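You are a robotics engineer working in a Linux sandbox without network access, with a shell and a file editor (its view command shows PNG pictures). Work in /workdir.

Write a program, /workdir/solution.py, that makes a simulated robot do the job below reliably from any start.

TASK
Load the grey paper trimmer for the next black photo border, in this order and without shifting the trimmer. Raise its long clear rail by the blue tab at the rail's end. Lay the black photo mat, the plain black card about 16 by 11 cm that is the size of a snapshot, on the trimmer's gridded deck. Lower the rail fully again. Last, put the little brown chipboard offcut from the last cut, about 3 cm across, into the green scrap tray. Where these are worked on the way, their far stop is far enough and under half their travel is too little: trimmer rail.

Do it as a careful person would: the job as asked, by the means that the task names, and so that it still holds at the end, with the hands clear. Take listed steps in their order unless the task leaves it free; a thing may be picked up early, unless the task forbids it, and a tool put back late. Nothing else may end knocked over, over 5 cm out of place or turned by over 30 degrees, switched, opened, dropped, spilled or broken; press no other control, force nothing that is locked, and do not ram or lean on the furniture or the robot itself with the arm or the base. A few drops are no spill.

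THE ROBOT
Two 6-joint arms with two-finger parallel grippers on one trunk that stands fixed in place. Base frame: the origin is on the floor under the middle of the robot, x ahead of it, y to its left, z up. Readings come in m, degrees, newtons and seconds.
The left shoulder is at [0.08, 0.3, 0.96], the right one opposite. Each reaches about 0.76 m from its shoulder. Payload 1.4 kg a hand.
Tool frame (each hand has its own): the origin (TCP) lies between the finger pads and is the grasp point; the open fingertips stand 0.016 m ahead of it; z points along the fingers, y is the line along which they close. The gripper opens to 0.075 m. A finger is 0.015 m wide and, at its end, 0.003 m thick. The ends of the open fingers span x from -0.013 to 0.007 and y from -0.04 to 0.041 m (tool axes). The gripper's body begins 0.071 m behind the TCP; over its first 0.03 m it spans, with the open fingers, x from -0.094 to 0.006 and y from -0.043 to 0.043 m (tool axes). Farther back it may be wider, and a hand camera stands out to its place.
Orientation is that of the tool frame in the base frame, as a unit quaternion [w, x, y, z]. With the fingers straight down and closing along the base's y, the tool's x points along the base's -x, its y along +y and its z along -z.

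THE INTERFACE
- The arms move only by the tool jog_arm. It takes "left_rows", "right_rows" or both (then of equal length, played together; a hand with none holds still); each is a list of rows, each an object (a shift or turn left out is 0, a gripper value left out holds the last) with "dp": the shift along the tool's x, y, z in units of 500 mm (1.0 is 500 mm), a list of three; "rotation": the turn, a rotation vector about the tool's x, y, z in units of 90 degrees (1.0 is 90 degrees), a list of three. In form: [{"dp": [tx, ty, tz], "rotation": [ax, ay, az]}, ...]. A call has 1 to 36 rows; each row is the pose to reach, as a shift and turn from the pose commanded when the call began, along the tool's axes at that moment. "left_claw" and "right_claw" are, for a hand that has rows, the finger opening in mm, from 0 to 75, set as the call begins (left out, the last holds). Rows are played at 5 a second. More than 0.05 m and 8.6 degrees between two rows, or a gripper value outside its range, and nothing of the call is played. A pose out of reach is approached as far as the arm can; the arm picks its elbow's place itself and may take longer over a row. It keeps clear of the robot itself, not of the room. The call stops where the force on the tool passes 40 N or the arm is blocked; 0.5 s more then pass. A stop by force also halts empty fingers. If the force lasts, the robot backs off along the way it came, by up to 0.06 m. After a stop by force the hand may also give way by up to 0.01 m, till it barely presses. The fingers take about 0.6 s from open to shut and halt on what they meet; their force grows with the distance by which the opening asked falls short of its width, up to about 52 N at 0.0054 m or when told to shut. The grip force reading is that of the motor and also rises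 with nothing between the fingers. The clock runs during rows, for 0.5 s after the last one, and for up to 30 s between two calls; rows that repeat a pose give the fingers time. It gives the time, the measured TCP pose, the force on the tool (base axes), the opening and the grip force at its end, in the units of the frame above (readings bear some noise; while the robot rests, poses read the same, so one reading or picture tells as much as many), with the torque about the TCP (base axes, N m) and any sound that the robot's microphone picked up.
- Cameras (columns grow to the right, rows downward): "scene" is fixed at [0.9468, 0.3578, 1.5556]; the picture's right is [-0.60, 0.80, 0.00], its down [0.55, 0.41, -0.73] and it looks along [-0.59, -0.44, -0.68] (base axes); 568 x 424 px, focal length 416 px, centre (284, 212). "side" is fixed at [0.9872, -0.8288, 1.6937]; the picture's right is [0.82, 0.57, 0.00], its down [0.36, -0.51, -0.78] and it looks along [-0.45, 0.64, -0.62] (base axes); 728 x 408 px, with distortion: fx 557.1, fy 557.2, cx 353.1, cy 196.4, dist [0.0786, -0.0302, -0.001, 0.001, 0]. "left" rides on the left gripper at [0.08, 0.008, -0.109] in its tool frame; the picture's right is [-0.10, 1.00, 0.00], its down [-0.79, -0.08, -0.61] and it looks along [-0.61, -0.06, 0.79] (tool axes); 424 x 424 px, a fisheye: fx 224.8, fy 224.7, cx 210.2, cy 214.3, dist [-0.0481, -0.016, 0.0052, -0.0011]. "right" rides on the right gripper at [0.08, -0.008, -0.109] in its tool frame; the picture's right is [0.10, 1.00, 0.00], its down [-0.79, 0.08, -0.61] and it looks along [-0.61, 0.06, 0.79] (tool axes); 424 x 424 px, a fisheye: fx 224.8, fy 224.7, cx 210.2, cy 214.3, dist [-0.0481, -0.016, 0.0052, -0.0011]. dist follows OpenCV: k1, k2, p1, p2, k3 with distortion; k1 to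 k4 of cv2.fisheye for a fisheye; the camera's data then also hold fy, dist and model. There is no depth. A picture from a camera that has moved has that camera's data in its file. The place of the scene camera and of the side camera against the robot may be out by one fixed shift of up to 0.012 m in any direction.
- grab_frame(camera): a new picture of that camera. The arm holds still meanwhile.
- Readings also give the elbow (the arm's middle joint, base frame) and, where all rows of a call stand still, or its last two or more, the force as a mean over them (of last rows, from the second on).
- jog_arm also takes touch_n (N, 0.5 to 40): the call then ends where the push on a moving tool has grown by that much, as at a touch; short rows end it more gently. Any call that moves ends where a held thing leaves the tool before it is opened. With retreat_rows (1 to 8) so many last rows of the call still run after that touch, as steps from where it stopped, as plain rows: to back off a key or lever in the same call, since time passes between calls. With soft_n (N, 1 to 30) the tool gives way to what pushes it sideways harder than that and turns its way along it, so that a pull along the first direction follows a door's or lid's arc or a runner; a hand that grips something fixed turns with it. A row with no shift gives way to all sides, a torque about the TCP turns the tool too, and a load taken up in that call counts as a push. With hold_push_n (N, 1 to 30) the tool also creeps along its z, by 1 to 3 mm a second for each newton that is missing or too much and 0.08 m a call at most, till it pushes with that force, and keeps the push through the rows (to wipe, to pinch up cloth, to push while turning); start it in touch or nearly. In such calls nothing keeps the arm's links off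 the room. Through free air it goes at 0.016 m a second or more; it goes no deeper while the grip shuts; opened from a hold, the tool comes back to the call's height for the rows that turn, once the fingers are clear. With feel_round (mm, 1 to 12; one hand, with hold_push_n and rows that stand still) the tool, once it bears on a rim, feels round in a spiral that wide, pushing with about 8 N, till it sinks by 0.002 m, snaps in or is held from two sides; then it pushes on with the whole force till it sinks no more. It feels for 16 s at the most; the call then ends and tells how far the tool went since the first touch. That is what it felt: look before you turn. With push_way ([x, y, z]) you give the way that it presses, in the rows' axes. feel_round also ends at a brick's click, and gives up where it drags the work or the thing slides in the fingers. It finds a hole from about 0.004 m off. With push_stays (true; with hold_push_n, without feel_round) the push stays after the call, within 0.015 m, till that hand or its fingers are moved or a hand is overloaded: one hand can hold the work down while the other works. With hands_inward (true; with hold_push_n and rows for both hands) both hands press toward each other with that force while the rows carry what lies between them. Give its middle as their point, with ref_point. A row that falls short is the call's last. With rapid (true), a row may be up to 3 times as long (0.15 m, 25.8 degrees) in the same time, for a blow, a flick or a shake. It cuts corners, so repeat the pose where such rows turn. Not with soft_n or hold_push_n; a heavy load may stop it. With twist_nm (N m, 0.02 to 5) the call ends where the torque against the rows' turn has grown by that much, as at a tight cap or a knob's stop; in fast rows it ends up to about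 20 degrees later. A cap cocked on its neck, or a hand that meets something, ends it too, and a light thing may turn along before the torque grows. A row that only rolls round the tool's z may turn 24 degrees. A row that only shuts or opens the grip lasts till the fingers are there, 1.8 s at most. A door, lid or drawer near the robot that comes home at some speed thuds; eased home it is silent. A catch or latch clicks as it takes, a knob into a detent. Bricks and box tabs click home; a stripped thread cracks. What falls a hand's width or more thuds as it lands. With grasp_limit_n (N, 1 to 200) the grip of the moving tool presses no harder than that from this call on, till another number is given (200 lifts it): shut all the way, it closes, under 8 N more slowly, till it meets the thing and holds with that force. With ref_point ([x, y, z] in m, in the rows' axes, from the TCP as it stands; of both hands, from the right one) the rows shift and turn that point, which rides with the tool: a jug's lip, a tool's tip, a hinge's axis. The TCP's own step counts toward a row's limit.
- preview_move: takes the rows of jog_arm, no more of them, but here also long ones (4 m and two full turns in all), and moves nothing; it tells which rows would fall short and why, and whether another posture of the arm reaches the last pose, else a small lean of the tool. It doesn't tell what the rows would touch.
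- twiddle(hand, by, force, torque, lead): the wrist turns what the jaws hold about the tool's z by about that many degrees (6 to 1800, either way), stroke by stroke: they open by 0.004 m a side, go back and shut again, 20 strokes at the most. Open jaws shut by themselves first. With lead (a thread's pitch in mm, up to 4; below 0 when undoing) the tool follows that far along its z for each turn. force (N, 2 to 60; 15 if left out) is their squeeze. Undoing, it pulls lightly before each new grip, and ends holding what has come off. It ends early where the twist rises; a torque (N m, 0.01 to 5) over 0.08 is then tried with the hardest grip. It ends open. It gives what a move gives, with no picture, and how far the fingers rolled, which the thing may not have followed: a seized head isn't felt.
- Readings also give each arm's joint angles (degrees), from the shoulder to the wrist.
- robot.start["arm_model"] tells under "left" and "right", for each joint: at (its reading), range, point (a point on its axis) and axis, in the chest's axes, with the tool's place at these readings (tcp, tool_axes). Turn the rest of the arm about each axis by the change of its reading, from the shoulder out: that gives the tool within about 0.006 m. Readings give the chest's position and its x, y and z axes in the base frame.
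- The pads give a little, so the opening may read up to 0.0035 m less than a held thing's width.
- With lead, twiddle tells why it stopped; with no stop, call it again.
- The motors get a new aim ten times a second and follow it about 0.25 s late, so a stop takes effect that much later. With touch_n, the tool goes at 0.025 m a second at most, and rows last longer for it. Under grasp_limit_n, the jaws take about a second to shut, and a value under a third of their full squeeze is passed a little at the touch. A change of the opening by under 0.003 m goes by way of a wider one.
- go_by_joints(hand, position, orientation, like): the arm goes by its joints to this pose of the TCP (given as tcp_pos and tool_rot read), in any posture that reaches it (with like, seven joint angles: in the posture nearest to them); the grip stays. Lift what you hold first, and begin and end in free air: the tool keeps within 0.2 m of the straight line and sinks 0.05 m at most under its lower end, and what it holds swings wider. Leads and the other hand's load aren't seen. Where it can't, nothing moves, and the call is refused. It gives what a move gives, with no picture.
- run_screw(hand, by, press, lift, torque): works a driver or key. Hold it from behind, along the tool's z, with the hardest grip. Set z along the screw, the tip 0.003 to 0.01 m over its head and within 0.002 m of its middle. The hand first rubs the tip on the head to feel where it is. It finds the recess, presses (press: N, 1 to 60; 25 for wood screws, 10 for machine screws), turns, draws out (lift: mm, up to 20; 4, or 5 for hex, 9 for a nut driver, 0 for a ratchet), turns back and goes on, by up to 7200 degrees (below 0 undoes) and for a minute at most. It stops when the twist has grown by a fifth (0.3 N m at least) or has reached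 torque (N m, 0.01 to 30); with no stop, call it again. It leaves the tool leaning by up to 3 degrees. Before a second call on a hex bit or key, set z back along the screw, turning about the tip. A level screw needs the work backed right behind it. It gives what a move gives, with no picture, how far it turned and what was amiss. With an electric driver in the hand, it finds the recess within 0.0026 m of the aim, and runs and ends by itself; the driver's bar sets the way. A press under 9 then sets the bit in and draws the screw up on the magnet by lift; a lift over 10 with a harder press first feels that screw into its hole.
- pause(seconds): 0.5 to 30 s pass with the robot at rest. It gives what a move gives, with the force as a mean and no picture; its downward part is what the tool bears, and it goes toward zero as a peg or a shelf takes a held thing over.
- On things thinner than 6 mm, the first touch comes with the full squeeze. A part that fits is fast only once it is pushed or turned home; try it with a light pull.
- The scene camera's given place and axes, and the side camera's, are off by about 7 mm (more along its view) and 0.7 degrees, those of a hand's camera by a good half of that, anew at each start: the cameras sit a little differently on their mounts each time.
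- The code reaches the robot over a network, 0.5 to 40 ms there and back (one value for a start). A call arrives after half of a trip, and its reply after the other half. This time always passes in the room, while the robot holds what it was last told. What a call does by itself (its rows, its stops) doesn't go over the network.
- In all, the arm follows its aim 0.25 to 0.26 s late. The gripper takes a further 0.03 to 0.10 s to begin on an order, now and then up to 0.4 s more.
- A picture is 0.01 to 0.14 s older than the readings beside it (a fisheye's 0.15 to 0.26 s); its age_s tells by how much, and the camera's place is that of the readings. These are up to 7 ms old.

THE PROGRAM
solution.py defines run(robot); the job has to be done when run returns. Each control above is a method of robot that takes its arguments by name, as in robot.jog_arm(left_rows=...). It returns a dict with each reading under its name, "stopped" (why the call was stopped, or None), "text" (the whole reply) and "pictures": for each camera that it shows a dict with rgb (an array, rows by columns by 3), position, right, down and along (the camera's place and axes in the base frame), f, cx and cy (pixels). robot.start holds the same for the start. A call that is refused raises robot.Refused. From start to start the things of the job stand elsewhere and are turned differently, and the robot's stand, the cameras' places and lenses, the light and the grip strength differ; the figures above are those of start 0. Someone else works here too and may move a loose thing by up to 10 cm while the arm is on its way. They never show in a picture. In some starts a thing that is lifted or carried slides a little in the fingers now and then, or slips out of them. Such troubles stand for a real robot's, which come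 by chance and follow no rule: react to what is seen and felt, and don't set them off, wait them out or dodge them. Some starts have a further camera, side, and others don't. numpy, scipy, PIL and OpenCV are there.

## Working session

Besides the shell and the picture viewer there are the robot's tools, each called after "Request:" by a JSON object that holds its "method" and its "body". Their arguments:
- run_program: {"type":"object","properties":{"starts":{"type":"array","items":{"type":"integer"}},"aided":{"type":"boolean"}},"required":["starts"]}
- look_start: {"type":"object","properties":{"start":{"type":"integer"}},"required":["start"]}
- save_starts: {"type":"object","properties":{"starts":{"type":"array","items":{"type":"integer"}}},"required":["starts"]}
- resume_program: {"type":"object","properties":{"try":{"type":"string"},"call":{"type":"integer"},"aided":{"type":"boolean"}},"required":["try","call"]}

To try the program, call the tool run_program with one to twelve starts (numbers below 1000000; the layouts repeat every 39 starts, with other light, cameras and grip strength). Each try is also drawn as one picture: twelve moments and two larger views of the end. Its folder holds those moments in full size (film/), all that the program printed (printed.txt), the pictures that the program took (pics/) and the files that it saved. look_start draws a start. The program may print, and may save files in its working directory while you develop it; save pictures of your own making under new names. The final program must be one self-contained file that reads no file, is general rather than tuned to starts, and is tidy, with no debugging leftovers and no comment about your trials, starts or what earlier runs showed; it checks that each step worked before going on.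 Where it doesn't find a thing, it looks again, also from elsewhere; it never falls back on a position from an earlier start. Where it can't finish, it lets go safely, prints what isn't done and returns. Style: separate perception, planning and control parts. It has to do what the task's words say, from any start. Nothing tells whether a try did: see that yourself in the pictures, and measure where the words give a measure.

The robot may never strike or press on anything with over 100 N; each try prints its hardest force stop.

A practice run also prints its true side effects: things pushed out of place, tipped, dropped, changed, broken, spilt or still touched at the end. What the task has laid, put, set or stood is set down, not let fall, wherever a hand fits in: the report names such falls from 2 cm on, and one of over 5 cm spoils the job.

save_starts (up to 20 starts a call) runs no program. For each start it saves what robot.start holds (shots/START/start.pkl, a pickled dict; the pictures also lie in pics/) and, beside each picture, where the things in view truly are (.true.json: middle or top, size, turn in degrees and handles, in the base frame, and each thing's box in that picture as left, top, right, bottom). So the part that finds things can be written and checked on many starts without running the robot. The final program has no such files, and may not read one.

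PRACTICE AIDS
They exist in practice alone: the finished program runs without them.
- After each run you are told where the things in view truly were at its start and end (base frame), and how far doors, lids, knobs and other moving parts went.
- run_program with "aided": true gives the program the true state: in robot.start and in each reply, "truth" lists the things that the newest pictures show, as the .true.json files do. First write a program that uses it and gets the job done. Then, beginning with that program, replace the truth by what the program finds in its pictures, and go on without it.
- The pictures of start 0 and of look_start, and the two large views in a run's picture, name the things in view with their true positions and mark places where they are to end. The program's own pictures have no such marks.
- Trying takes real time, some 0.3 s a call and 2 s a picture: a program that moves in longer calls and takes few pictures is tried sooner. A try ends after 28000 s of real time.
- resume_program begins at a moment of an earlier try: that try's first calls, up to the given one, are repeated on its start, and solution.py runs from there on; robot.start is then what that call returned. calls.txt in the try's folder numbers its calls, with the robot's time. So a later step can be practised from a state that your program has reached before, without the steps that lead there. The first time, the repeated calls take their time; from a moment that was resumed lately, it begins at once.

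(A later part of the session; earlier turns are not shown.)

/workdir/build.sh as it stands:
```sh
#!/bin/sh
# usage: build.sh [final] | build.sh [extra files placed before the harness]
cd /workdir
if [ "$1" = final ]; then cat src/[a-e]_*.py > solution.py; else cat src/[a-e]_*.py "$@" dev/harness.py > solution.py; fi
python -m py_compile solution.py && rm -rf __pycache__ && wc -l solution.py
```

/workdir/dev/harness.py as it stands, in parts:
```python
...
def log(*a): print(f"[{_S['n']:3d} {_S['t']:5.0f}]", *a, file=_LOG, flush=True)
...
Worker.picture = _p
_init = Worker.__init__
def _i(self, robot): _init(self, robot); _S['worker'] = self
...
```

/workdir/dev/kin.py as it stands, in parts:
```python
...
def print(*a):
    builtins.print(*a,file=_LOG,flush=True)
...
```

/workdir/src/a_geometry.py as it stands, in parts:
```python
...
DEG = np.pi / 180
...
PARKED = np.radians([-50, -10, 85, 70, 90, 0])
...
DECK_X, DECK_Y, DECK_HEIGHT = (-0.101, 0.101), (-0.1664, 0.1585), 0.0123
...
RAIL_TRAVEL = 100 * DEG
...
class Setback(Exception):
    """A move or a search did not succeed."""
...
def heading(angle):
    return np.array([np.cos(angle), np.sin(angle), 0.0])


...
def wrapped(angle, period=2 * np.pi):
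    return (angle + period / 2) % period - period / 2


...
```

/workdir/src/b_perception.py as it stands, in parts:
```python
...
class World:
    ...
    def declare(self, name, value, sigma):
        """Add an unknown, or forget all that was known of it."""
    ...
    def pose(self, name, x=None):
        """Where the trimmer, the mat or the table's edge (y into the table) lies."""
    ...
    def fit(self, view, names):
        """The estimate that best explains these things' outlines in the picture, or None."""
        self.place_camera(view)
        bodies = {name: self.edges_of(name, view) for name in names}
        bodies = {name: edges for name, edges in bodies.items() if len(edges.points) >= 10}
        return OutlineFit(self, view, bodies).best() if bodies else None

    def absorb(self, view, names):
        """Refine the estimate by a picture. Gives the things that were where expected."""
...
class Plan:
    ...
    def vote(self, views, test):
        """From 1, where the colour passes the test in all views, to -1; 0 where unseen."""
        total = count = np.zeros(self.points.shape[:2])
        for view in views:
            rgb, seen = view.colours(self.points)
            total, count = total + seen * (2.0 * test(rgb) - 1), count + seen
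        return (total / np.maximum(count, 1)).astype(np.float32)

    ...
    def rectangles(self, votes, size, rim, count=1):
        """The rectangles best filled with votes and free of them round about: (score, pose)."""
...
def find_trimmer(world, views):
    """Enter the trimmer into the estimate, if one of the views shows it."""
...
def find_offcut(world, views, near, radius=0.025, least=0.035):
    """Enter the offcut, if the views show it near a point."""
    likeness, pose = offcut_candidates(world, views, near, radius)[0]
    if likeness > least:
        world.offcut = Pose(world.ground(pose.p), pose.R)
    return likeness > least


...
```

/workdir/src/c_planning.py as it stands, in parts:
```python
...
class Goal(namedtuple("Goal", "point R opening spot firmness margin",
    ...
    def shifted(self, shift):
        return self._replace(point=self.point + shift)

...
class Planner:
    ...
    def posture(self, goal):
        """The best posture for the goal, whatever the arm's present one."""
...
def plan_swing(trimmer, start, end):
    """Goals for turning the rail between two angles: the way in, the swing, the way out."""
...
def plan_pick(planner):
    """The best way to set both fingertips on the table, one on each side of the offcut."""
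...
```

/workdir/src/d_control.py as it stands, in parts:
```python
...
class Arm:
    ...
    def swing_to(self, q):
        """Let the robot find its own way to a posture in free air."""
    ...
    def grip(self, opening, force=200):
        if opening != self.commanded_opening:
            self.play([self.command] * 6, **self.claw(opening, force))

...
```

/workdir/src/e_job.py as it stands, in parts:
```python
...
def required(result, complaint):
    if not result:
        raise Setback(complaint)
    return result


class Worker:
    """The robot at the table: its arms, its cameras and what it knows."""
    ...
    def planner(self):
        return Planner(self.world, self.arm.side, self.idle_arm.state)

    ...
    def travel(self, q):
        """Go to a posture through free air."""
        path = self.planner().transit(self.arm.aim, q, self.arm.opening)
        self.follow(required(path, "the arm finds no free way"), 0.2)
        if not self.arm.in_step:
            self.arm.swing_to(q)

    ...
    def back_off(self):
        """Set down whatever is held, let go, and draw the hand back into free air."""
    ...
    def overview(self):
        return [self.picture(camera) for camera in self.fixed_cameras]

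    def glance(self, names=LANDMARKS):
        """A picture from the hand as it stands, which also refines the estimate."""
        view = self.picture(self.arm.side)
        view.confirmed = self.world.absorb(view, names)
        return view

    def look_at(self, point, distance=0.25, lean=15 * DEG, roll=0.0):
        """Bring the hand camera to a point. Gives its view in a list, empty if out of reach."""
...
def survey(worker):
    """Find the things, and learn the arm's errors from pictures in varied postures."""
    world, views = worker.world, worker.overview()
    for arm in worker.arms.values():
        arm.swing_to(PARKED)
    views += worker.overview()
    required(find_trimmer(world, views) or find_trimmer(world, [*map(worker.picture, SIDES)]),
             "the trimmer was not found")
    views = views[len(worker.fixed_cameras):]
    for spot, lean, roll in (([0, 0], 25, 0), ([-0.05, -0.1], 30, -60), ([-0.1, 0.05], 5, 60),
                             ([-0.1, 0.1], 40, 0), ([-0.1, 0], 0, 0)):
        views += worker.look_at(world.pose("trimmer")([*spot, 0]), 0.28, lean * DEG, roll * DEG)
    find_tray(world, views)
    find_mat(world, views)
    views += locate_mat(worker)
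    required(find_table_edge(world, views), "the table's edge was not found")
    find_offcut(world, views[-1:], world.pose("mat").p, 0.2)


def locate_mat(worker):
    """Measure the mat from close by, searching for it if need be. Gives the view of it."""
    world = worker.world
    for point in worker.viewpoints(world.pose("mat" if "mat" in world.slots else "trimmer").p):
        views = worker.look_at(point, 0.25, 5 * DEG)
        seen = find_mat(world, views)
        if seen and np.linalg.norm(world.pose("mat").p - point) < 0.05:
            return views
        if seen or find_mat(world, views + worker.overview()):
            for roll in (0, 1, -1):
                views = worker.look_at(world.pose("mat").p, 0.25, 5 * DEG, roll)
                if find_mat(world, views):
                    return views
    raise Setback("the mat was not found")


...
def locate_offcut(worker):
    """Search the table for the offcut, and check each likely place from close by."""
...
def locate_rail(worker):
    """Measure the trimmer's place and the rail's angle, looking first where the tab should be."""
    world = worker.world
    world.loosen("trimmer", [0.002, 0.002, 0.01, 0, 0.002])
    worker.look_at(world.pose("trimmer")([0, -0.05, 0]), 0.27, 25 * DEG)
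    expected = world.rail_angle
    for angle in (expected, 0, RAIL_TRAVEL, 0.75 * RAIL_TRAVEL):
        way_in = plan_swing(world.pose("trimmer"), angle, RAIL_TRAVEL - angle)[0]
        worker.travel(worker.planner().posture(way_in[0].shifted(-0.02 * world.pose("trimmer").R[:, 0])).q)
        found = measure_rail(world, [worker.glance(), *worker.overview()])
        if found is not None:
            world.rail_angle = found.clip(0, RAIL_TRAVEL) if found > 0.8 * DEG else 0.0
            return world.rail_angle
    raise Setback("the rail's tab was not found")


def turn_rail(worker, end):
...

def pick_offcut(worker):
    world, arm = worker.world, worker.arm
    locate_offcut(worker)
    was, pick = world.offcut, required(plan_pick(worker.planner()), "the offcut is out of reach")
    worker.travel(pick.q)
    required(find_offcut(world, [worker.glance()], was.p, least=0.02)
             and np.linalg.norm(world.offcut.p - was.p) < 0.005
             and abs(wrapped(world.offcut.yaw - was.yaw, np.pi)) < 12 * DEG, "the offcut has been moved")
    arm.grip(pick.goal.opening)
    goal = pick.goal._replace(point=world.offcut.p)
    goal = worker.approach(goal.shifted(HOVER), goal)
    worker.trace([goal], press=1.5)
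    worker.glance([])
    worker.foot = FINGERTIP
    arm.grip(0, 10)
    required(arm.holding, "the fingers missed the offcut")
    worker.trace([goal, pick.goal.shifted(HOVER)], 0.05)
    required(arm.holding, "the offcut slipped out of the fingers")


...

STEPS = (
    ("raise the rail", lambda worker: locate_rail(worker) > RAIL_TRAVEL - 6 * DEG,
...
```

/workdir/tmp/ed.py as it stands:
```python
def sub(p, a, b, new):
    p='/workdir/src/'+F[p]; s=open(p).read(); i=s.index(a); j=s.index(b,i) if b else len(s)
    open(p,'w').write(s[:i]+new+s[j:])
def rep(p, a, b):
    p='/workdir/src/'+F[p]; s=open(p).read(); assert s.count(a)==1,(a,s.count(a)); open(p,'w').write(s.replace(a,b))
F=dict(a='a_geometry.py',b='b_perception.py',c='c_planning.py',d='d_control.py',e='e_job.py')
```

```bash
cd /workdir && cat src/b_perception.py | head -330
```

```text
# ======================================================================================
# Perception
# ======================================================================================

# Points of an outline: where they lie, which way the outline runs there, which way is
# out, the change of colour on the way out, and whether it is a thin line or a border.
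Edges = namedtuple("Edges", "points along outward colour thin")

# What the readings say of an arm: its joints, the side on which each joint's slack
# lies, and the finger opening.
ArmState = namedtuple("ArmState", "side q slack opening")

BRIGHTER, DARKER, LESS_BLUE = (0.45, 0.35, 0.2), (-0.45, -0.35, -0.2), (1.0, 0.0, -1.0)


def edge(a, b, outward, colour, thin=False, spacing=0.005):
    a, b = np.array(a, float), np.array(b, float)
    n = max(3, int(np.linalg.norm(b - a) / spacing))
    rows = [np.tile(value, (n, 1)) for value in (unit(b - a), unit(outward), colour)]
    return Edges(np.linspace(a, b, n + 2)[1:-1], *rows, np.full(n, thin))


def joined(parts):
    return Edges(*map(np.concatenate, zip(*parts)))


def picked(edges, keep):
    return Edges(*(field[keep] for field in edges))


def outline(corners, colours):
    """The sides of an anticlockwise polygon, with one change of colour for each."""
    sides = zip(corners, np.roll(corners, -1, 0), colours)
    return joined([edge(a, b, cross(b - a, UP), colour) for a, b, colour in sides])


def deck_edges():
    colours = [(0, -0.3, -0.7), (0.3, 0, -1), (0, -1, 0), DARKER]
    return joined([outline(rectangle(DECK_X, DECK_Y), colours),
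                   outline(rectangle(LABEL_X, LABEL_Y), [BRIGHTER] * 4)])


def tab_edges():
    return outline(rectangle(TAB_X, TAB_Y, TAB_Z[1]), [LESS_BLUE] * 4)


def grid_edges():
    return joined([edge([-0.09, y, 0], [0.045, y, 0], [0, 1, 0], BRIGHTER, True, 0.012)
                   for y in INCH_LINES_Y])


def mat_edges():
    edges = outline(centred_rectangle(MAT_SIZE), [BRIGHTER] * 4)
    edges.points[:, 2] = 0.0003 + MAT_BOW * (1 - (2 * edges.points[:, 0] / MAT_SIZE[0]) ** 2)
    return edges


def finger_edges(opening):
    """The fingers' outer contours as the hand camera sees them."""
    profile = np.array([[4.0, 15], [5.5, 6.3], [7.6, -5.2], [10.8, -15.5], [16.8, -30]]) / 1000
    parts = []
    for side in (-1, 1):
        points = [[0.004, FINGERTIP[1] + side * (opening / 2 + t), z] for t, z in profile]
        parts += [edge(a, b, [0, side, 0], BRIGHTER, spacing=0.002)
                  for a, b in zip(points, points[1:])]
    return joined(parts)


def sample(image, pixels, interpolation=cv2.INTER_LINEAR):
    """The image's values at a two-dimensional array of pixel positions."""
    pixels = np.nan_to_num(pixels).clip(-9, 9999).astype(np.float32)
    return cv2.remap(image, pixels[..., 0], pixels[..., 1], interpolation)


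def chroma(rgb):
    return -np.diff(np.log(rgb), axis=-1)


class View:
    """One picture, with its lens, its camera's pose and the state of the arm."""

    def __init__(self, name, picture, arm_state):
        self.name, self.arm = name, arm_state
        axes = np.column_stack([picture["right"], picture["down"], picture["along"]])
        self.stated = Pose(picture["position"], Rotation.from_matrix(axes).as_matrix())
        self.pose = self.stated
        self.focal = np.array([picture["f"], picture.get("fy", picture["f"])])
        self.centre = np.array([picture["cx"], picture["cy"]]) - 0.5
        self.fisheye = picture.get("model") == "fisheye"
        self.dist = np.r_[picture.get("dist", []), np.zeros(5)]
        self.on_hand = name in SIDES
        self.spheres, self.confirmed = [], []
        self.free = np.zeros(picture["rgb"].shape[:2], np.uint8)
        self.free[3:-3, 3:-3] = 1
        if self.fisheye:
            rows, columns = np.indices(self.free.shape)
            radius = np.hypot(columns - self.centre[0], rows - self.centre[1])
            self.free[radius > self.focal[0]] = 0
        rgb = picture["rgb"].astype(np.float32) + 1
        self.rgb = rgb / np.float32(np.percentile(rgb[self.free > 0].mean(-1), 75))
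        self.tones = cv2.GaussianBlur(np.sqrt(0.45 * self.rgb + 0.01), (0, 0), 0.8)
        hues = chroma(self.rgb[(self.free > 0) & (self.rgb[..., 0] > 0.5)])
        warmth = hues.sum(1) * (hues[:, 1] > 0)
        self.wood = np.median(hues[warmth >= 0.6 * np.percentile(warmth, 90)], axis=0)

    def unlike_wood(self, rgb):
        """How far colours are from that of the wood, which is also the chipboard's."""
        return np.linalg.norm(chroma(rgb) - self.wood, axis=-1) + (rgb[..., 0] < 0.3)

    def pixels(self, points):
        """Where points given in the camera's frame appear."""
        k, xy, depth = self.dist, points[..., :2], points[..., 2:]
        if self.fisheye:
            r = np.linalg.norm(xy, axis=-1, keepdims=True) + 1e-12
            a = np.arctan2(r, depth)
            xy = xy / r * a * np.polyval([k[3], k[2], k[1], k[0], 1], np.minimum(a * a, 2))
        else:
            xy = (xy / np.maximum(depth, 1e-3)).clip(-3, 3)
            r2 = np.minimum((xy * xy).sum(-1, keepdims=True), 1)
            tangential = np.array([k[3], k[2]])
            xy = (xy * (np.polyval([k[4], k[1], k[0], 1], r2) + 2 * (xy @ tangential)[..., None])
                  + r2 * tangential)
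        return xy * self.focal + self.centre

    def project(self, points):
        return self.pixels(self.pose.local(points))

    def hide_own_gripper(self, mount):
        half = self.arm.opening / 2
        finger = np.array([[0.005, half - 0.001, 0.018], [0.005, half + 0.005, 0.018],
                           [0.009, half + 0.028, -0.06], [-0.02, half + 0.043, -0.06],
                           [-0.04, half + 0.035, -0.07], [-0.045, half - 0.007, -0.06]])
        cover = np.zeros_like(self.free)
        for side in (-1, 1):
            corners = self.pixels(mount.local(finger * [1, side, 1])).astype(np.int32)
            cv2.fillConvexPoly(cover, cv2.convexHull(corners), 1)
        left, top = (self.centre + self.focal * [-0.46, 0.34]).astype(int)
        cover[top:, left:left + int(self.focal[0])] = 1
        self.free[cv2.dilate(cover, np.ones((9, 9), np.uint8)) > 0] = 0

    def sees(self, points):
        """Which points of a two-dimensional array are in view and not behind the robot."""
        seen = sample(self.free, self.project(points), cv2.INTER_NEAREST) > 0
        eye = self.pose.p
        rays = points - eye + 1e-9
        first, second = (BEAM_LOW - 0.003 - eye) / rays, (BEAM_HIGH + 0.003 - eye) / rays
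        enters, leaves = np.minimum(first, second).max(-1), np.maximum(first, second).min(-1)
        seen &= ~((enters < leaves) & (enters < 1) & (leaves > 0))
        directions = unit(rays)
        for centre, radius in self.spheres:
            offset = centre - eye
            seen &= offset @ offset - (directions @ offset) ** 2 > radius ** 2
        return seen

    def colours(self, points):
        """The colours at a two-dimensional array of points, and where they can be seen."""
        return sample(self.rgb, self.project(points)).clip(0.01), self.sees(points)


class World:
    """A joint estimate, with its covariance, of the things' places and of the errors in
    the arm's readings and the cameras' mounts. Each picture refines all of it."""

    def __init__(self, start):
        self.kinematics = {side: Kinematics(start, side) for side in SIDES}
        self.mounts = {side: read_pose(start, side).inverse()
                       @ View(side, start["pictures"][side], None).stated for side in SIDES}
        self.x, self.covariance, self.slots = np.zeros(0), np.zeros((0, 0)), {}
        self.rail_angle = 0.0
        self.mat_on_deck = False
        self.tray = self.offcut = None
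        for side in SIDES:
            self.declare((side, "offsets"), np.zeros(6), [0.012, 0.02, 0.02, 0.035, 0.03, 0.03])
            self.declare((side, "sag"), np.zeros(6), [1e-5, 0.002, 0.002, 0.01, 0.01, 0.005])
            self.declare((side, "slack"), np.zeros(6), [0.003, 0.001, 0.001, 0.001, 0.002, 0.004])
            self.declare((side, "base"), np.zeros(6), [0.007] * 3 + [0.015] * 3)
            self.declare((side, "mount"), np.zeros(6), [0.002] * 3 + [0.004] * 3)
        for camera in ("scene", "side"):
            self.declare(camera, np.zeros(6), [0.006] * 3 + [0.007] * 3)
        self.declare("table", [start["chest position"][2] - 0.2], [0.02])

    def declare(self, name, value, sigma):
        """Add an unknown, or forget all that was known of it."""
        if name not in self.slots:
            self.slots[name] = slice(len(self.x), len(self.x) + len(value))
            self.x = np.pad(self.x, (0, len(value)))
            self.covariance = np.pad(self.covariance, (0, len(value)))
        slot = self.slots[name]
        self.x[slot] = value
        self.covariance[slot, :] = self.covariance[:, slot] = 0
        self.loosen(name, sigma)

    def loosen(self, name, sigma):
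        self.covariance[self.slots[name], self.slots[name]] += np.diag(np.square(sigma))

    def over_trimmer(self, point):
        return outside(self.pose("trimmer").local(point), BASE_X, BASE_Y) < 0

    def ground(self, point):
        """The point of the table or of the deck that lies under a point."""
        return np.r_[point[:2], self.table_z + DECK_HEIGHT * self.over_trimmer(point)]

    def expect_mat(self, pose):
        self.mat_on_deck = self.over_trimmer(pose.p)
        self.declare("mat", [*pose.p[:2], pose.yaw], [0.006, 0.006, 0.05])

    def value(self, name, x=None):
        return (self.x if x is None else x)[self.slots[name]]

    @property
    def table_z(self):
        return self.value("table")[0]

    def pose(self, name, x=None):
        """Where the trimmer, the mat or the table's edge (y into the table) lies."""
        value, table_z = self.value(name, x), self.value("table", x)[0]
        pose = Pose.flat(*value[:3], table_z)
        if name == "trimmer":
            return pose @ Pose(value[3] * UP, turn([value[4], 0, 0]))
        if name == "mat" and self.mat_on_deck:
            deck = self.pose("trimmer", x)
            return deck @ Pose.flat(*deck.local(pose.p)[:2], pose.yaw - deck.yaw)
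        return pose

    def corrected(self, side, q, slack=0.0, x=None):
        """Where the tool truly is at these joint readings, and a point on each joint's axis."""
        offsets, sag, play, base = (self.value((side, name), x)
                                    for name in ("offsets", "sag", "slack", "base"))
        tool, points, jacobian = self.kinematics[side].chain(q)
        torque = self.kinematics[side].weight_torques(tool, points, jacobian)
        twist = jacobian @ (offsets + torque * sag + slack * play) + base
        twist[:3] += cross(base[3:], tool.p - points[0])
        return tool.nudged(twist), points

    def tool(self, state, x=None):
        return self.corrected(state.side, state.q, state.slack, x)[0]

    def mount(self, side, x=None):
        return self.mounts[side].nudged(self.value((side, "mount"), x))

    def camera(self, view, x=None):
        if not view.on_hand:
            return view.stated.nudged(self.value(view.name, x))
        return self.tool(view.arm, x).nudged(self.value("wobble", x)) @ self.mount(view.name, x)

    def place_camera(self, view):
        if view.on_hand:
            self.declare("wobble", np.zeros(6), [0.0008] * 3 + [0.003] * 3)
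        view.pose = self.camera(view)

    def edges_of(self, name, view):
        if name == "fingers":
            return finger_edges(view.arm.opening)
        if name == "mat":
            edges = mat_edges()
        elif name == "edge":
            edges = edge([-0.3, 0, 0], [0.5, 0, 0], [0, -1, 0], DARKER, spacing=0.008)
        else:
            edges = joined([deck_edges()] + [tab_edges()] * bool(self.rail_angle == 0)
                           + [grid_edges()] * view.on_hand)
        points = self.pose(name)(edges.points)
        keep = view.sees(points[None])[0]
        if name == "edge":
            keep &= np.abs(self.pose("trimmer").local(points)[:, 0]) > 0.14
        if name != "mat" and "mat" in self.slots:
            keep &= (np.abs(self.pose("mat").local(points)[:, :2]) > MAT_SIZE / 2 + 0.01).any(1)
        return picked(edges, keep)

    def fit(self, view, names):
        """The estimate that best explains these things' outlines in the picture, or None."""
        self.place_camera(view)
        bodies = {name: self.edges_of(name, view) for name in names}
        bodies = {name: edges for name, edges in bodies.items() if len(edges.points) >= 10}
        return OutlineFit(self, view, bodies).best() if bodies else None

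    def absorb(self, view, names):
        """Refine the estimate by a picture. Gives the things that were where expected."""
        names = [name for name in names if name in self.slots or name == "fingers"]
        while fit := self.fit(view, names):
            names = list(fit.agreement)
            worst = min(names, key=fit.agreement.get)
            if fit.agreement[worst] > 0.5:
                self.x, self.covariance = fit.x, fit.covariance
                view.pose = self.camera(view)
                return names
            names.remove(worst)
        return []


Fit = namedtuple("Fit", "x covariance score agreement")


class OutlineFit:
    """Moves a World's estimate until the outlines of some things meet a picture's edges."""

    def __init__(self, world, view, bodies):
        self.world, self.view, self.bodies = world, view, bodies
        self.edges = joined(bodies.values())
        self.owner = np.repeat(list(bodies), [len(e.points) for e in bodies.values()])
        self.pixels = self.project(world.x)
        along = self.project(world.x, "along") - self.pixels
        outward = self.project(world.x, "outward") - self.pixels
        normals = unit(along)[:, ::-1] * [-1, 1]
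        across = (normals * outward).sum(1)
        self.normals = normals * np.sign(across)[:, None]
        resolved = np.abs(across) > np.where(self.edges.thin, 0.5, 0.12)
        self.weights = np.linalg.norm(along, axis=1).clip(0.2, 1) * resolved
        steps = [self.project(world.x + 1e-6 * e) - self.pixels for e in np.eye(len(world.x))]
        self.slopes = np.stack(steps, -1) / 1e-6
        self.jacobian = np.einsum("pi,pin->pn", self.normals, self.slopes)

    def project(self, x, millimetre_step=None):
        camera, pixels = self.world.camera(self.view, x), []
        for name, edges in self.bodies.items():
            points = edges.points
            if millimetre_step:
                points = points + 0.001 * getattr(edges, millimetre_step)
            if name == "fingers":
                points = self.world.mount(self.view.name, x).local(points)
            else:
                points = camera.local(self.world.pose(name, x)(points))
            pixels.append(self.view.pixels(points))
        return np.concatenate(pixels)

    def best(self):
        variance = ((self.jacobian @ self.world.covariance) * self.jacobian).sum(1)
        seeds = [self.world.x] + (self.likely_seeds() if np.percentile(variance, 85) > 9 else [])
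        return max(map(self.refine, seeds), key=lambda fit: fit.score)

    def likely_seeds(self, count=6):
```

```bash
cd /workdir && cat src/b_perception.py | tail -n +331
```

```text
        """Random draws from the estimate whose outlines lie best on the blurred picture."""
        root = np.linalg.cholesky(self.world.covariance + 1e-14 * np.eye(len(self.world.x)))
        draws = 1.3 * np.random.default_rng(0).normal(size=(4000, len(root))) @ root.T
        use = np.flatnonzero(~self.edges.thin)[::2]
        pixels = self.pixels[use] + np.tensordot(draws, self.slopes[use], (1, 2))
        blurred, step = cv2.GaussianBlur(self.view.tones, (0, 0), 2), 3 * self.normals[use]
        change = sample(blurred, pixels + step) - sample(blurred, pixels - step)
        scores = (change * self.edges.colour[use]).sum(-1).clip(-0.03, 0.08) @ self.weights[use]
        return list(self.world.x + draws[np.argsort(-scores)[:count]])

    def offsets(self, x, reach):
        """How far out the picture's edge lies from each point, and whether there is one."""
        steps = np.arange(-reach - 2, reach + 2.01, 0.5)
        pixels = self.project(x)[:, None] + self.normals[:, None] * steps[:, None]
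        tone = (sample(self.view.tones, pixels) * self.edges.colour[:, None]).sum(-1)
        border = tone[:, 4:-2] - tone[:, 2:-4]
        line = np.minimum(tone[:, 6:], tone[:, :-6]) - tone[:, 3:-3]
        strength, steps = np.where(self.edges.thin[:, None], 2 * line, border), steps[3:-3]
        peak = np.argmax(strength * np.exp(-0.5 * (steps / reach) ** 2), 1)
        inner = peak.clip(1, len(steps) - 2)
        before, top, after = (strength[np.arange(len(peak)), inner + i] for i in (-1, 0, 1))
        between = (0.5 * (before - after) / (before - 2 * top + after - 1e-9)).clip(-1, 1)
        return steps[inner] + 0.5 * between, (peak == inner) & (top > 0.01)

    def refine(self, x):
        prior, J = np.linalg.inv(self.world.covariance), self.jacobian
        for reach in (8, 5, 3, 2):
            offsets, found = self.offsets(x, reach)
            noise, step = max(reach / 4, 0.6), np.zeros_like(x)
            for _ in range(4):
                trust = found * self.weights / (1 + ((offsets - J @ step) / noise) ** 2) ** 2
                weighted = J.T * (0.2 * trust / noise ** 2)
                information = weighted @ J + prior
                step = np.linalg.solve(information, weighted @ offsets - prior @ (x - self.world.x))
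            x = x + step
        offsets, found = self.offsets(x, 3)
        agrees = self.weights * (found & (np.abs(offsets) < 1.2))
        agreement = {name: agrees[self.owner == name].sum()
                     / (self.weights[self.owner == name].sum() + 1e-9) for name in self.bodies}
        surprise = (x - self.world.x) @ prior @ (x - self.world.x)
        covariance = np.linalg.inv(information)
        return Fit(x, (covariance + covariance.T) / 2, agrees.sum() - 0.3 * surprise, agreement)


class Plan:
    """A square map of a level plane, on which flat shapes are matched."""

    def __init__(self, centre, z, radius, cell):
        ticks = cell * np.arange(-round(radius / cell), round(radius / cell) + 1)
        x, y = np.meshgrid(centre[0] + ticks, centre[1] + ticks)
        self.points, self.cell = np.stack([x, y, np.full_like(x, z)], -1), cell

    def vote(self, views, test):
        """From 1, where the colour passes the test in all views, to -1; 0 where unseen."""
        total = count = np.zeros(self.points.shape[:2])
        for view in views:
            rgb, seen = view.colours(self.points)
            total, count = total + seen * (2.0 * test(rgb) - 1), count + seen
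        return (total / np.maximum(count, 1)).astype(np.float32)

    def stencils(self, size, yaw, rim):
        """Averaging kernels for the inside of a rectangle and for a band round it."""
        half = int((np.hypot(*size) / 2 + 1.5 * rim) / self.cell) + 1
        x, y = np.meshgrid(*[self.cell * np.arange(-half, half + 1)] * 2)
        c, s = np.cos(yaw), np.sin(yaw)
        out = np.maximum(np.abs(c * x + s * y) - size[0] / 2, np.abs(c * y - s * x) - size[1] / 2)
        return [(m / m.sum()).astype(np.float32) for m in (out < 0, (out > 0) & (out < rim))]

    def rectangles(self, votes, size, rim, count=1):
        """The rectangles best filled with votes and free of them round about: (score, pose)."""
        yaws, scores = np.arange(0, 180, 4) * DEG, []
        for yaw in yaws:
            inside, band = self.stencils(size, yaw, rim)
            scores.append(cv2.filter2D(votes, -1, (inside - band) / 2,
                                       borderType=cv2.BORDER_CONSTANT))
        return self.peaks(np.array(scores), yaws, count, min(size) / 2)

    def peaks(self, scores, yaws, count, apart):
        best, found = scores.max(0), []
        for _ in range(count):
            cell = np.unravel_index(np.argmax(best), best.shape)
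            x, y, z = self.points[cell]
            found.append((best[cell], Pose.flat(x, y, yaws[np.argmax(scores[:, *cell])], z)))
            best[np.linalg.norm(self.points - [x, y, z], axis=-1) < apart] = -np.inf
        return found


def is_grid(rgb):
    light = np.log(rgb.mean(-1))
    pattern = cv2.blur(np.abs(light - cv2.blur(light, (3, 3))), (5, 5))
    smooth = cv2.blur(rgb, (3, 3))
    return (smooth.max(-1) < 1.28 * smooth.min(-1)) & (light > -0.7) & (pattern > 0.008)


def is_black(rgb):
    return rgb.max(-1) < 0.42


def is_green(rgb):
    red, green, blue = np.moveaxis(rgb, -1, 0)
    return (green > 1.17 * red) & (blue > 0.7 * green) & (blue < 1.1 * green) & (green > 0.2)


def find_trimmer(world, views):
    """Enter the trimmer into the estimate, if one of the views shows it."""
    plan = Plan([0.4, 0.0], world.table_z + DECK_HEIGHT, 0.75, 0.004)
    size, sigma = [np.ptp(DECK_X), np.ptp(DECK_Y)], [0.012, 0.012, 0.05, 0.001, 0.015]
    trials = []
    for _, guess in plan.rectangles(plan.vote(views, is_grid), size, 0.03, count=2):
        for yaw in (guess.yaw, guess.yaw + np.pi):
            value = [*guess.p[:2], yaw, DECK_HEIGHT, 0.0]
            world.declare("trimmer", value, sigma)
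            fits = [world.fit(view, ["trimmer"]) for view in views]
            trials.append((sum(fit.score for fit in fits if fit), value))
    world.declare("trimmer", max(trials)[1], sigma)
    return any([world.absorb(view, ["trimmer"]) for view in views])


def find_mat(world, views):
    """Enter the mat into the estimate, if the views show a black card of just its size."""
    trimmer = world.pose("trimmer")
    plan = Plan(trimmer.p, world.table_z + DECK_HEIGHT / 2, 0.55, 0.003)
    for score, guess in plan.rectangles(plan.vote(views, is_black), MAT_SIZE, 0.015, count=3):
        trial = copy.deepcopy(world)
        trial.expect_mat(guess)
        fits = [fit for view in views if score > 0.45 and (fit := trial.fit(view, ["mat"]))]
        if fits and max(fits, key=lambda fit: fit.score).agreement["mat"] > 0.75 or score > 0.8:
            world.expect_mat(guess)
            for view in views:
                world.absorb(view, ["mat"])
            return True
    return False


def find_table_edge(world, views):
    """Enter the table's edge on the side of the rail's tab into the estimate."""
    trimmer, mat = world.pose("trimmer"), world.pose("mat")
    lengths, depths = np.arange(-0.3, 0.6, 0.01), np.arange(-0.4, 0.03, 0.002)
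    grid = np.stack([*np.meshgrid(lengths, depths), np.zeros((len(depths), len(lengths)))], -1)
    trials = []
    for yaw in trimmer.yaw + np.arange(-25, 25.1, 0.5) * DEG:
        frame = Pose.flat(*mat.p[:2], yaw, world.table_z)
        total = count = 0
        for view in views:
            rgb, seen = view.colours(frame(grid))
            wood = (rgb[..., 0] > 1.2 * rgb[..., 2]) & (rgb[..., 1] > rgb[..., 2])
            light, usable = np.log(rgb.mean(-1)), seen[4:] & seen[:-4]
            rise = (light[4:] - light[:-4]).clip(-0.2, 0.2) / 0.2
            total, count = total + (rise * usable * wood[4:]).sum(1), count + usable.sum(1)
        scores = total / (count + 20)
        trials.append((scores.max(), *frame([0, depths[scores.argmax() + 2], 0])[:2], yaw))
    world.declare("edge", max(trials)[1:], [0.005, 0.005, 0.015])
    return any([world.absorb(view, ["edge"]) for view in views])


def find_tray(world, views):
    """Enter the tray where its outline, as each view would see it, is green."""
    plan = Plan(world.pose("trimmer").p, world.table_z + TRAY_HEIGHT / 2, 0.7, 0.004)
    score, guess = plan.rectangles(plan.vote(views, is_green), TRAY_SIZE + 0.01, 0.02)[0]
    if score < 0.5:
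        return False
    plan = Plan(guess.p, guess.p[2], 0.15, 0.001)
    votes = [plan.vote([view], is_green) for view in views]
    corners = np.vstack([centred_rectangle(TRAY_SIZE, z) for z in (0, TRAY_HEIGHT)])

    def cover(value):
        box, total = Pose.flat(*value, world.table_z)(corners), 0
        for view, vote in zip(views, votes):
            eye = view.pose.p
            shadow = eye + (box - eye) * ((guess.p[2] - eye[2]) / (box[:, 2:] - eye[2]))
            cells = ((shadow - plan.points[0, 0])[:, :2] / plan.cell).clip(-999, 999)
            hull = cv2.convexHull(np.round(cells * 16).astype(np.int32))
            total += vote[cv2.fillConvexPoly(np.zeros(vote.shape, np.uint8), hull, 1, 8, 4) > 0].sum()
        return total

    value = np.array([*guess.p[:2], guess.yaw])
    for step in (4, 4, 4, 2, 2, 1, 1):
        moves = np.array(list(itertools.product((0, -step, step), repeat=3))) * [0.001, 0.001, DEG]
        value = max(value + moves, key=cover)
    world.tray = Pose.flat(*value, world.table_z)
    return True


def measure_rail(world, views):
    """The rail's angle at which its tab is bluer than all round it, or None."""
    trimmer, angles = world.pose("trimmer"), np.arange(-1, 103, 0.2) * DEG
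    corners = np.vstack([rectangle(TAB_X, TAB_Y, z) for z in TAB_Z])
    tabs = np.array([rail_pose(trimmer, angle)(corners) for angle in angles])
    scores = np.zeros(len(angles))
    for view in views:
        blueness = np.log(view.tones[..., 2] / view.tones[..., 0])
        for i in np.flatnonzero(view.sees(tabs).all(1)):
            hull = cv2.convexHull(view.project(tabs[i]).astype(np.float32))[:, 0]
            sides, middle = np.roll(hull, -1, 0) - hull, hull.mean(0)
            rim = hull + np.linspace(0.1, 0.9, 5)[:, None, None] * sides
            inner = sample(blueness, middle + 0.6 * (rim - middle)).mean(0)
            outer = sample(blueness, rim + 2.5 * unit(sides[:, ::-1] * [1, -1])).mean(0)
            lengths = np.linalg.norm(sides, axis=1)
            scores[i] += (inner - outer).clip(-0.1, 0.08) @ lengths / np.sqrt(lengths.sum())
    best = np.flatnonzero(scores > 0.85 * scores.max())
    return angles[best[np.abs(best - scores.argmax()) < 15]].mean() if scores.max() > 0.2 else None


def offcut_stencils(cell, yaw):
    """For each side of the offcut, a kernel that gives how much lighter it is outside."""
    half = int(0.019 / cell)
    points = np.stack(np.meshgrid(*[cell * np.arange(-half, half + 1)] * 2), -1)
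    corners, kernels = OFFCUT_OUTLINE @ turn(yaw * UP)[:2, :2].T, []
    for a, b in zip(corners, np.roll(corners, -1, 0)):
        along, out = (points - (a + b) / 2) @ unit(b - a), (points - a) @ (unit(b - a)[::-1] * [1, -1])
        length = (0.5 + (0.46 * np.linalg.norm(b - a) - np.abs(along)) / cell).clip(0, 1)
        outer, inner = (length * np.exp(-0.5 * ((out - at) / 0.0007) ** 2) for at in (0.0018, -0.0007))
        kernels.append((outer / outer.sum() - inner / inner.sum()).astype(np.float32))
    return kernels


def offcut_likeness(plan, view, yaws):
    """How much each place of a plan looks like the offcut, for each of its turns. On the wood,
    whose colour it shares, all four sides have to show round a plain inside; on
    anything else its colour tells."""
    def mean(image, width):
        return cv2.blur(image.astype(np.float32), (int(width / plan.cell) | 1,) * 2)

    def spread(image, width):
        return np.sqrt(np.abs(mean(image ** 2, width) - mean(image, width) ** 2))

    rgb = view.colours(plan.points)[0]
    brown, light = view.unlike_wood(mean(rgb, 0.003)) < 0.15, np.log(rgb @ np.float32([0.6, 0.4, 0]))
    doubt = (0.3 * (view.unlike_wood(mean(rgb, 0.009)) - 0.05).clip(0) + 0.2 * mean(~brown, 0.025)
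             + (spread(light, 0.008) - 0.025).clip(0) + 0.3 * (spread(light, 0.025) - 0.1).clip(0))
    for yaw in yaws:
        sides = np.clip([cv2.filter2D(light, -1, kernel) for kernel in offcut_stencils(plan.cell, yaw)], -0.1, 0.08)
        inside, band = plan.stencils(OFFCUT_SIZE, yaw, 0.012)
        on_wood = (sides.min(0) + sides.mean(0)) / 2 - doubt
        elsewhere = 0.2 * (cv2.filter2D(brown.astype(np.float32), -1, inside - 2 * band) - 0.5)
        yield cv2.dilate(np.maximum(on_wood, elsewhere), np.ones((3, 3), np.uint8))


def offcut_candidates(world, views, centre, radius, count=1):
    """The places on the table that look most like the offcut: (likeness, pose)."""
    cell, step = (0.001, 10 * DEG) if radius > 0.05 else (0.0005, 3 * DEG)
    plan = Plan(centre, world.ground(centre)[2] + OFFCUT_THICKNESS / 2, radius + 0.012, cell)
    yaws = np.arange(0, np.pi, step)
    on_table = world.pose("edge").local(plan.points)[..., 1] > 0
    total, weights = np.zeros((len(yaws), *on_table.shape), np.float32), 0.1
    for view in views:
        seen, rays = np.float32(view.sees(plan.points) & on_table), view.pose.p - plan.points
        sharpness = (0.045 * rays[..., 2] / np.linalg.norm(rays, axis=-1) ** 3).clip(0, 1)
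        whole = cv2.blur(seen, (int(0.025 / cell),) * 2, borderType=cv2.BORDER_CONSTANT) > 0.93
        for layer, likeness in zip(total, offcut_likeness(plan, view, yaws)):
            layer += sharpness * whole * likeness
        weights = weights + sharpness * whole
    return plan.peaks(total / weights, yaws, count, 0.02)


def find_offcut(world, views, near, radius=0.025, least=0.035):
    """Enter the offcut, if the views show it near a point."""
    likeness, pose = offcut_candidates(world, views, near, radius)[0]
    if likeness > least:
        world.offcut = Pose(world.ground(pose.p), pose.R)
    return likeness > least


def find_offcut_in_tray(world, views):
    """Whether a view shows a brown patch of the offcut's size on the tray's floor."""
    plan = Plan(world.tray.p, world.table_z + TRAY_FLOOR, 0.12, 0.001)
    on_floor = outside(world.tray.local(plan.points), *spans(TRAY_SIZE)) < 0.002
    for view in views:
        rgb, seen = view.colours(plan.points)
        brown = seen & (view.unlike_wood(cv2.blur(rgb, (3, 3))) < 0.23)
        count, patches = cv2.connectedComponents(np.uint8(brown))
        for patch in (patches == label for label in range(1, count)):
            if 0.35 < patch.sum() * plan.cell ** 2 / OFFCUT_SIZE.prod() < 2 and on_floor[patch].all():
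                return True
    return False
```

```bash
cd /workdir && cat src/a_geometry.py
```

```text
"""Load the paper trimmer: raise its rail, lay the photo mat on the deck, lower the
rail, and put the chipboard offcut into the scrap tray.

The left arm does the work and the right one is parked out of its way.

Geometry    poses, the shapes of the robot and of the things, the arm's kinematics
Perception  finds the things, and fits them and the arm's own errors to the pictures
Planning    chooses postures and paths that are in reach and keep clear
Control     moves the soft arm accurately
Job         the steps of the task, each with its check
"""
import contextlib
import copy
import itertools
from collections import namedtuple

import cv2
import numpy as np
from scipy.optimize import least_squares
from scipy.spatial.transform import Rotation

# ======================================================================================
# Geometry (metres and radians)
# ======================================================================================

DEG = np.pi / 180
UP = np.array([0.0, 0.0, 1.0])
SIDES = ("left", "right")

# The robot. FINGERTIP lies midway between the fingers' ends, in the tool frame.
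FINGERTIP = np.array([0.002, 0.0008, 0.0165])
WIDE_OPEN = 0.075
PARKED = np.radians([-50, -10, 85, 70, 90, 0])
BEAM_LOW, BEAM_HIGH = np.array([-0.08, -0.435, 0.79]), np.array([0.162, 0.435, 0.865])

# The trimmer's frame: origin on the middle of the deck, y along the rail to its hinge.
DECK_X, DECK_Y, DECK_HEIGHT = (-0.101, 0.101), (-0.1664, 0.1585), 0.0123
BASE_X, BASE_Y = (-0.116, 0.107), (-0.177, 0.186)
LABEL_X, LABEL_Y = (-0.0653, 0.0057), (-0.1625, -0.1522)
INCH_LINES_Y = -0.147 + 0.0254 * np.arange(12)
TAB_X, TAB_Y, TAB_Z = (0.0473, 0.0757), (-0.1946, -0.1712), (0.002, 0.0077)
RAIL_X = (0.025, 0.095)
HINGE = np.array([0.0, 0.179, 0.0056])
RAIL_TRAVEL = 100 * DEG

# The loose things.
MAT_SIZE, MAT_BOW = np.array([0.16, 0.11]), 0.003
TRAY_SIZE, TRAY_HEIGHT, TRAY_FLOOR = np.array([0.13, 0.09]), 0.03, 0.004
OFFCUT_OUTLINE = np.array([[-13.0, -7.1], [9.7, -6.2], [13.0, 7.1], [-9.7, 6.2]]) / 1000
OFFCUT_GRIPS = ((92 * DEG, 0.0135), (-14 * DEG, 0.022))
OFFCUT_SIZE, OFFCUT_THICKNESS = np.array([0.023, 0.0135]), 0.0015


class Setback(Exception):
    """A move or a search did not succeed."""


def unit(vector):
    vector = np.asarray(vector, float)
    return vector / np.linalg.norm(vector, axis=-1, keepdims=True).clip(1e-12)


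def cross(a, b):
    first, second = [1, 2, 0], [2, 0, 1]
    return a[..., first] * b[..., second] - a[..., second] * b[..., first]


def turn(rotation_vector):
    return cv2.Rodrigues(np.asarray(rotation_vector, float))[0]


def turn_vector(matrix):
    return Rotation.from_matrix(matrix).as_rotvec()


def heading(angle):
    return np.array([np.cos(angle), np.sin(angle), 0.0])


def tool_axes(pointing, closing):
    """The tool's orientation with z along `pointing` and y as near `closing` as can be."""
    z = unit(pointing)
    y = unit(closing - z * (closing @ z))
    return np.column_stack([cross(y, z), y, z])


def rectangle(xs, ys, z=0.0):
    return np.array([[xs[0], ys[0], z], [xs[1], ys[0], z], [xs[1], ys[1], z], [xs[0], ys[1], z]])


def centred_rectangle(size, z=0.0):
    return rectangle(*spans(size), z)


def outside(points, xs, ys):
    """How far points lie outside a rectangle, seen from above; below zero inside it."""
    x, y = np.moveaxis(points, -1, 0)[:2]
    return np.max([xs[0] - x, x - xs[1], ys[0] - y, y - ys[1]], axis=0)


def spans(size):
    return np.outer(size, [-0.5, 0.5])


def wrapped(angle, period=2 * np.pi):
    return (angle + period / 2) % period - period / 2


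class Pose:
    """A rigid frame. Called on points of that frame, it gives them in its parent frame."""

    def __init__(self, p, R=np.eye(3)):
        self.p, self.R = np.array(p, float), np.array(R, float)

    def __call__(self, points):
        return np.asarray(points, float) @ self.R.T + self.p

    def __matmul__(self, other):
        return Pose(self(other.p), self.R @ other.R)

    def local(self, points):
        return (np.asarray(points, float) - self.p) @ self.R

    def inverse(self):
        return Pose(-self.p @ self.R, self.R.T)

    def shifted(self, shift):
        return Pose(self.p + shift, self.R)

    def nudged(self, twist):
        return Pose(self.p + twist[:3], turn(twist[3:]) @ self.R)

    def twist_to(self, other):
        return np.r_[other.p - self.p, turn_vector(other.R @ self.R.T)]

    @property
    def yaw(self):
        return np.arctan2(self.R[1, 0], self.R[0, 0])

    @staticmethod
    def flat(x, y, yaw, z=0.0):
        return Pose([x, y, z], turn(yaw * UP))


def read_pose(reading, side):
    w, x, y, z = reading[side + "_tool_rot"]
    return Pose(reading[side + "_tcp_pos"], Rotation.from_quat([x, y, z, w]).as_matrix())


def rail_pose(trimmer, angle):
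    """The frame that rides with the rail; with the rail shut it is the trimmer's own."""
    swing = turn([-angle, 0, 0])
    return trimmer @ Pose(HINGE - swing @ HINGE, swing)


class Kinematics:
    """One arm as its readings have it."""

    MOVING = [0, 1, 3, 4, 5, 6]
    CARRIED_MASSES = np.triu(np.ones((6, 5)), -1) * [1.2, 0.9, 0.45, 0.4, 0.5]

    def __init__(self, start, side):
        model, chest = start["arm_model"][side], np.array(start["chest position"])
        self.home = np.radians(model["at"])[self.MOVING]
        self.low, self.high = np.radians(model["range"])[self.MOVING].T
        self.points = np.array(model["point"])[self.MOVING] + chest
        self.axes = unit(np.array(model["axis"])[self.MOVING])
        self.tool = Pose(np.array(model["tcp"]) + chest, read_pose(start, side).R)

    def chain(self, q):
        """The tool's pose, a point on each joint's axis, and the Jacobian at the TCP."""
        link, points, axes = Pose(np.zeros(3)), np.empty((6, 3)), np.empty((6, 3))
        for i, (point, axis) in enumerate(zip(self.points, self.axes)):
            points[i], axes[i] = link(point), link.R @ axis
            R = turn(axis * (q[i] - self.home[i]))
            link = link @ Pose(point - R @ point, R)
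        tool = link @ self.tool
        return tool, points, np.vstack([cross(axes, tool.p - points).T, axes.T])

    def weight_torques(self, tool, points, jacobian):
        centres = np.array([(points[1] + points[2]) / 2, (points[2] + points[3]) / 2,
                            points[4], points[5], tool([-0.043, 0, -0.1])])
        levers = self.CARRIED_MASSES @ centres - self.CARRIED_MASSES.sum(1)[:, None] * points
        return 9.8 * (levers[:, 0] * jacobian[4] - levers[:, 1] * jacobian[3])

    def forward(self, q):
        return self.chain(q)[0]

    def inverse(self, pose, q, low, high):
        """Joints near q for the pose, and by how much they miss it."""
        weights = np.array([1, 1, 1, 0.2, 0.2, 0.2])
        for _ in range(40):
            tool, _, jacobian = self.chain(q)
            miss, J = weights * tool.twist_to(pose), weights[:, None] * jacobian
            if np.linalg.norm(miss) < 2e-5:
                break
            step = J.T @ np.linalg.solve(J @ J.T + 5e-5 * np.eye(6), miss)
            q = np.clip(q + step * min(1, 0.4 / np.abs(step).max()), low, high)
        return q, np.linalg.norm(miss)
```

```bash
cd /workdir/tmp && cat > e1.py <<'EOF'
from ed import *
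rep('b','''    def loosen(self, name, sigma):
''','''    def enter(self, name, value, sigma, views):
        """Take a thing in at a guessed place, if one of the views bears the guess out."""
        trial = copy.deepcopy(self)
        trial.declare(name, value, sigma)
        confirmed = any([trial.absorb(view, [name]) for view in views])
        if confirmed:
            self.x, self.covariance, self.slots = trial.x, trial.covariance, trial.slots
        return confirmed

    def loosen(self, name, sigma):
''')
sub('b','''    trials = []
    for _, guess in plan.rectangles(plan.vote(views, is_grid)''','''def find_mat''','''    trial, trials = copy.deepcopy(world), []
    for _, guess in plan.rectangles(plan.vote(views, is_grid), size, 0.03, count=2):
        for yaw in (guess.yaw, guess.yaw + np.pi):
            value = [*guess.p[:2], yaw, DECK_HEIGHT, 0.0]
            trial.declare("trimmer", value, sigma)
            fits = [trial.fit(view, ["trimmer"]) for view in views]
            trials.append((sum(fit.score for fit in fits if fit), value))
    return world.enter("trimmer", max(trials)[1], sigma, views)


''')
rep('b','''    world.declare("edge", max(trials)[1:], [0.005, 0.005, 0.015])
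    return any([world.absorb(view, ["edge"]) for view in views])
''','''    return world.enter("edge", max(trials)[1:], [0.005, 0.005, 0.015], views)
''')
sub('e','''    views += worker.overview()
    required(find_trimmer''','''    for spot, lean, roll in''','''    unhidden = worker.overview()
    locate_trimmer(worker, views + unhidden)
    views = unhidden
''')
rep('e','''    world, views = worker.world, worker.overview()
    for arm in worker.arms.values():
        arm.swing_to(PARKED)
    unhidden = worker.overview()
    locate_trimmer(worker, views + unhidden)
    views = unhidden
''','''    world, first_views = worker.world, worker.overview()
    for arm in worker.arms.values():
        arm.swing_to(PARKED)
    views = worker.overview()
    locate_trimmer(worker, first_views + views)
''')
rep('e','''def locate_mat(worker):
''','''def locate_trimmer(worker, views):
    """Find the trimmer in these views, or else by looking over the table from the hand."""
    world, shoulder = worker.world, worker.arm.kinematics.points[0]
    for bearing in np.radians([-30, 0, -60, 30, -30]):
        if find_trimmer(world, views):
            return
        point = np.r_[shoulder[:2], world.table_z] + 0.5 * heading(bearing)
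        views = worker.look_at(point, 0.3) + worker.overview()
    raise Setback("the trimmer was not found")


def locate_mat(worker):
''')
rep('e','''    worker.look_at(world.pose("trimmer")([0, -0.05, 0]), 0.27, 25 * DEG)
    expected = world.rail_angle
    for angle in (expected, 0, RAIL_TRAVEL, 0.75 * RAIL_TRAVEL):
        way_in = plan_swing(world.pose("trimmer"), angle, RAIL_TRAVEL - angle)[0]
        worker.travel(worker.planner().posture(way_in[0].shifted(-0.02 * world.pose("trimmer").R[:, 0])).q)
''','''    views = worker.look_at(world.pose("trimmer")([0, -0.05, 0]), 0.27, 25 * DEG)
    if not any("trimmer" in view.confirmed for view in views):
        views += worker.overview()
        if not any(world.absorb(view, ["trimmer"]) for view in views):
            locate_trimmer(worker, views)
    for angle in (world.rail_angle, 0, RAIL_TRAVEL, 0.75 * RAIL_TRAVEL):
        trimmer = world.pose("trimmer")
        near_tab = plan_swing(trimmer, angle, RAIL_TRAVEL - angle)[0][0]
        worker.travel(worker.planner().posture(near_tab.shifted(-0.02 * trimmer.R[:, 0])).q)
''')
sub('e','def pick_offcut','''    arm.grip(pick.goal.opening)''','''def hover_over_offcut(worker):
    """Bring the hand over the offcut until the picture agrees with the plan. Gives the plan."""
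    world = worker.world
    for _ in range(3):
        was, pick = world.offcut, required(plan_pick(worker.planner()), "the offcut is out of reach")
        worker.travel(pick.q)
        if not find_offcut(world, [worker.glance()], was.p, least=0.02):
            break
        if (np.linalg.norm(world.offcut.p - was.p) < 0.005
                and abs(wrapped(world.offcut.yaw - was.yaw, np.pi)) < 12 * DEG):
            return pick
    raise Setback("the offcut has been moved")


def pick_offcut(worker):
    world, arm = worker.world, worker.arm
    locate_offcut(worker)
    pick = hover_over_offcut(worker)
''')
rep('e','''    worker.glance([])
''','')
sub('e','STEPS = (',None,'''Step = namedtuple("Step", "name is_done act tries")

STEPS = (
    Step("find the things", lambda worker: "edge" in worker.world.slots, survey, 3),
    Step("raise the rail", lambda worker: locate_rail(worker) > RAIL_TRAVEL - 6 * DEG,
         lambda worker: turn_rail(worker, RAIL_TRAVEL), 4),
    Step("lay the mat on the deck", mat_lies_on_deck, advance_mat, 12),
    Step("lower the rail", lambda worker: locate_rail(worker) == 0,
         lambda worker: turn_rail(worker, 0.0), 4),
    Step("put the offcut into the tray", offcut_lies_in_tray, bin_offcut, 8),
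)


def accomplish(worker, step):
    """Look and act in turn until the pictures show that the step is done."""
    trouble = Setback("it did not succeed")
    for tries_left in range(step.tries, -1, -1):
        try:
            if step.is_done(worker):
                return
            if tries_left:
                step.act(worker)
        except worker.troubles as error:
            trouble = error
            worker.back_off()
    raise trouble


def run(robot):
    worker = Worker(robot)
    for number, step in enumerate(STEPS):
        try:
            accomplish(worker, step)
        except worker.troubles as error:
            print(f"Could not {step.name}: {error}.")
            print("Not done:", "; ".join(undone.name for undone in STEPS[number:]))
            break
    with contextlib.suppress(*worker.troubles):
        worker.travel(PARKED)
''')
EOF
python e1.py && cd .. && python - <<'EOF'
p='dev/harness.py'; s=open(p).read()
s=s.replace("_init = Worker.__init__","""_back = Worker.back_off
def _b(self): log("SETBACK", _sys.exc_info()[1]); _back(self)
Worker.back_off = _b
_init = Worker.__init__""")
open(p,'w').write(s)
EOF
./build.sh
```

```text
1838 solution.py
```

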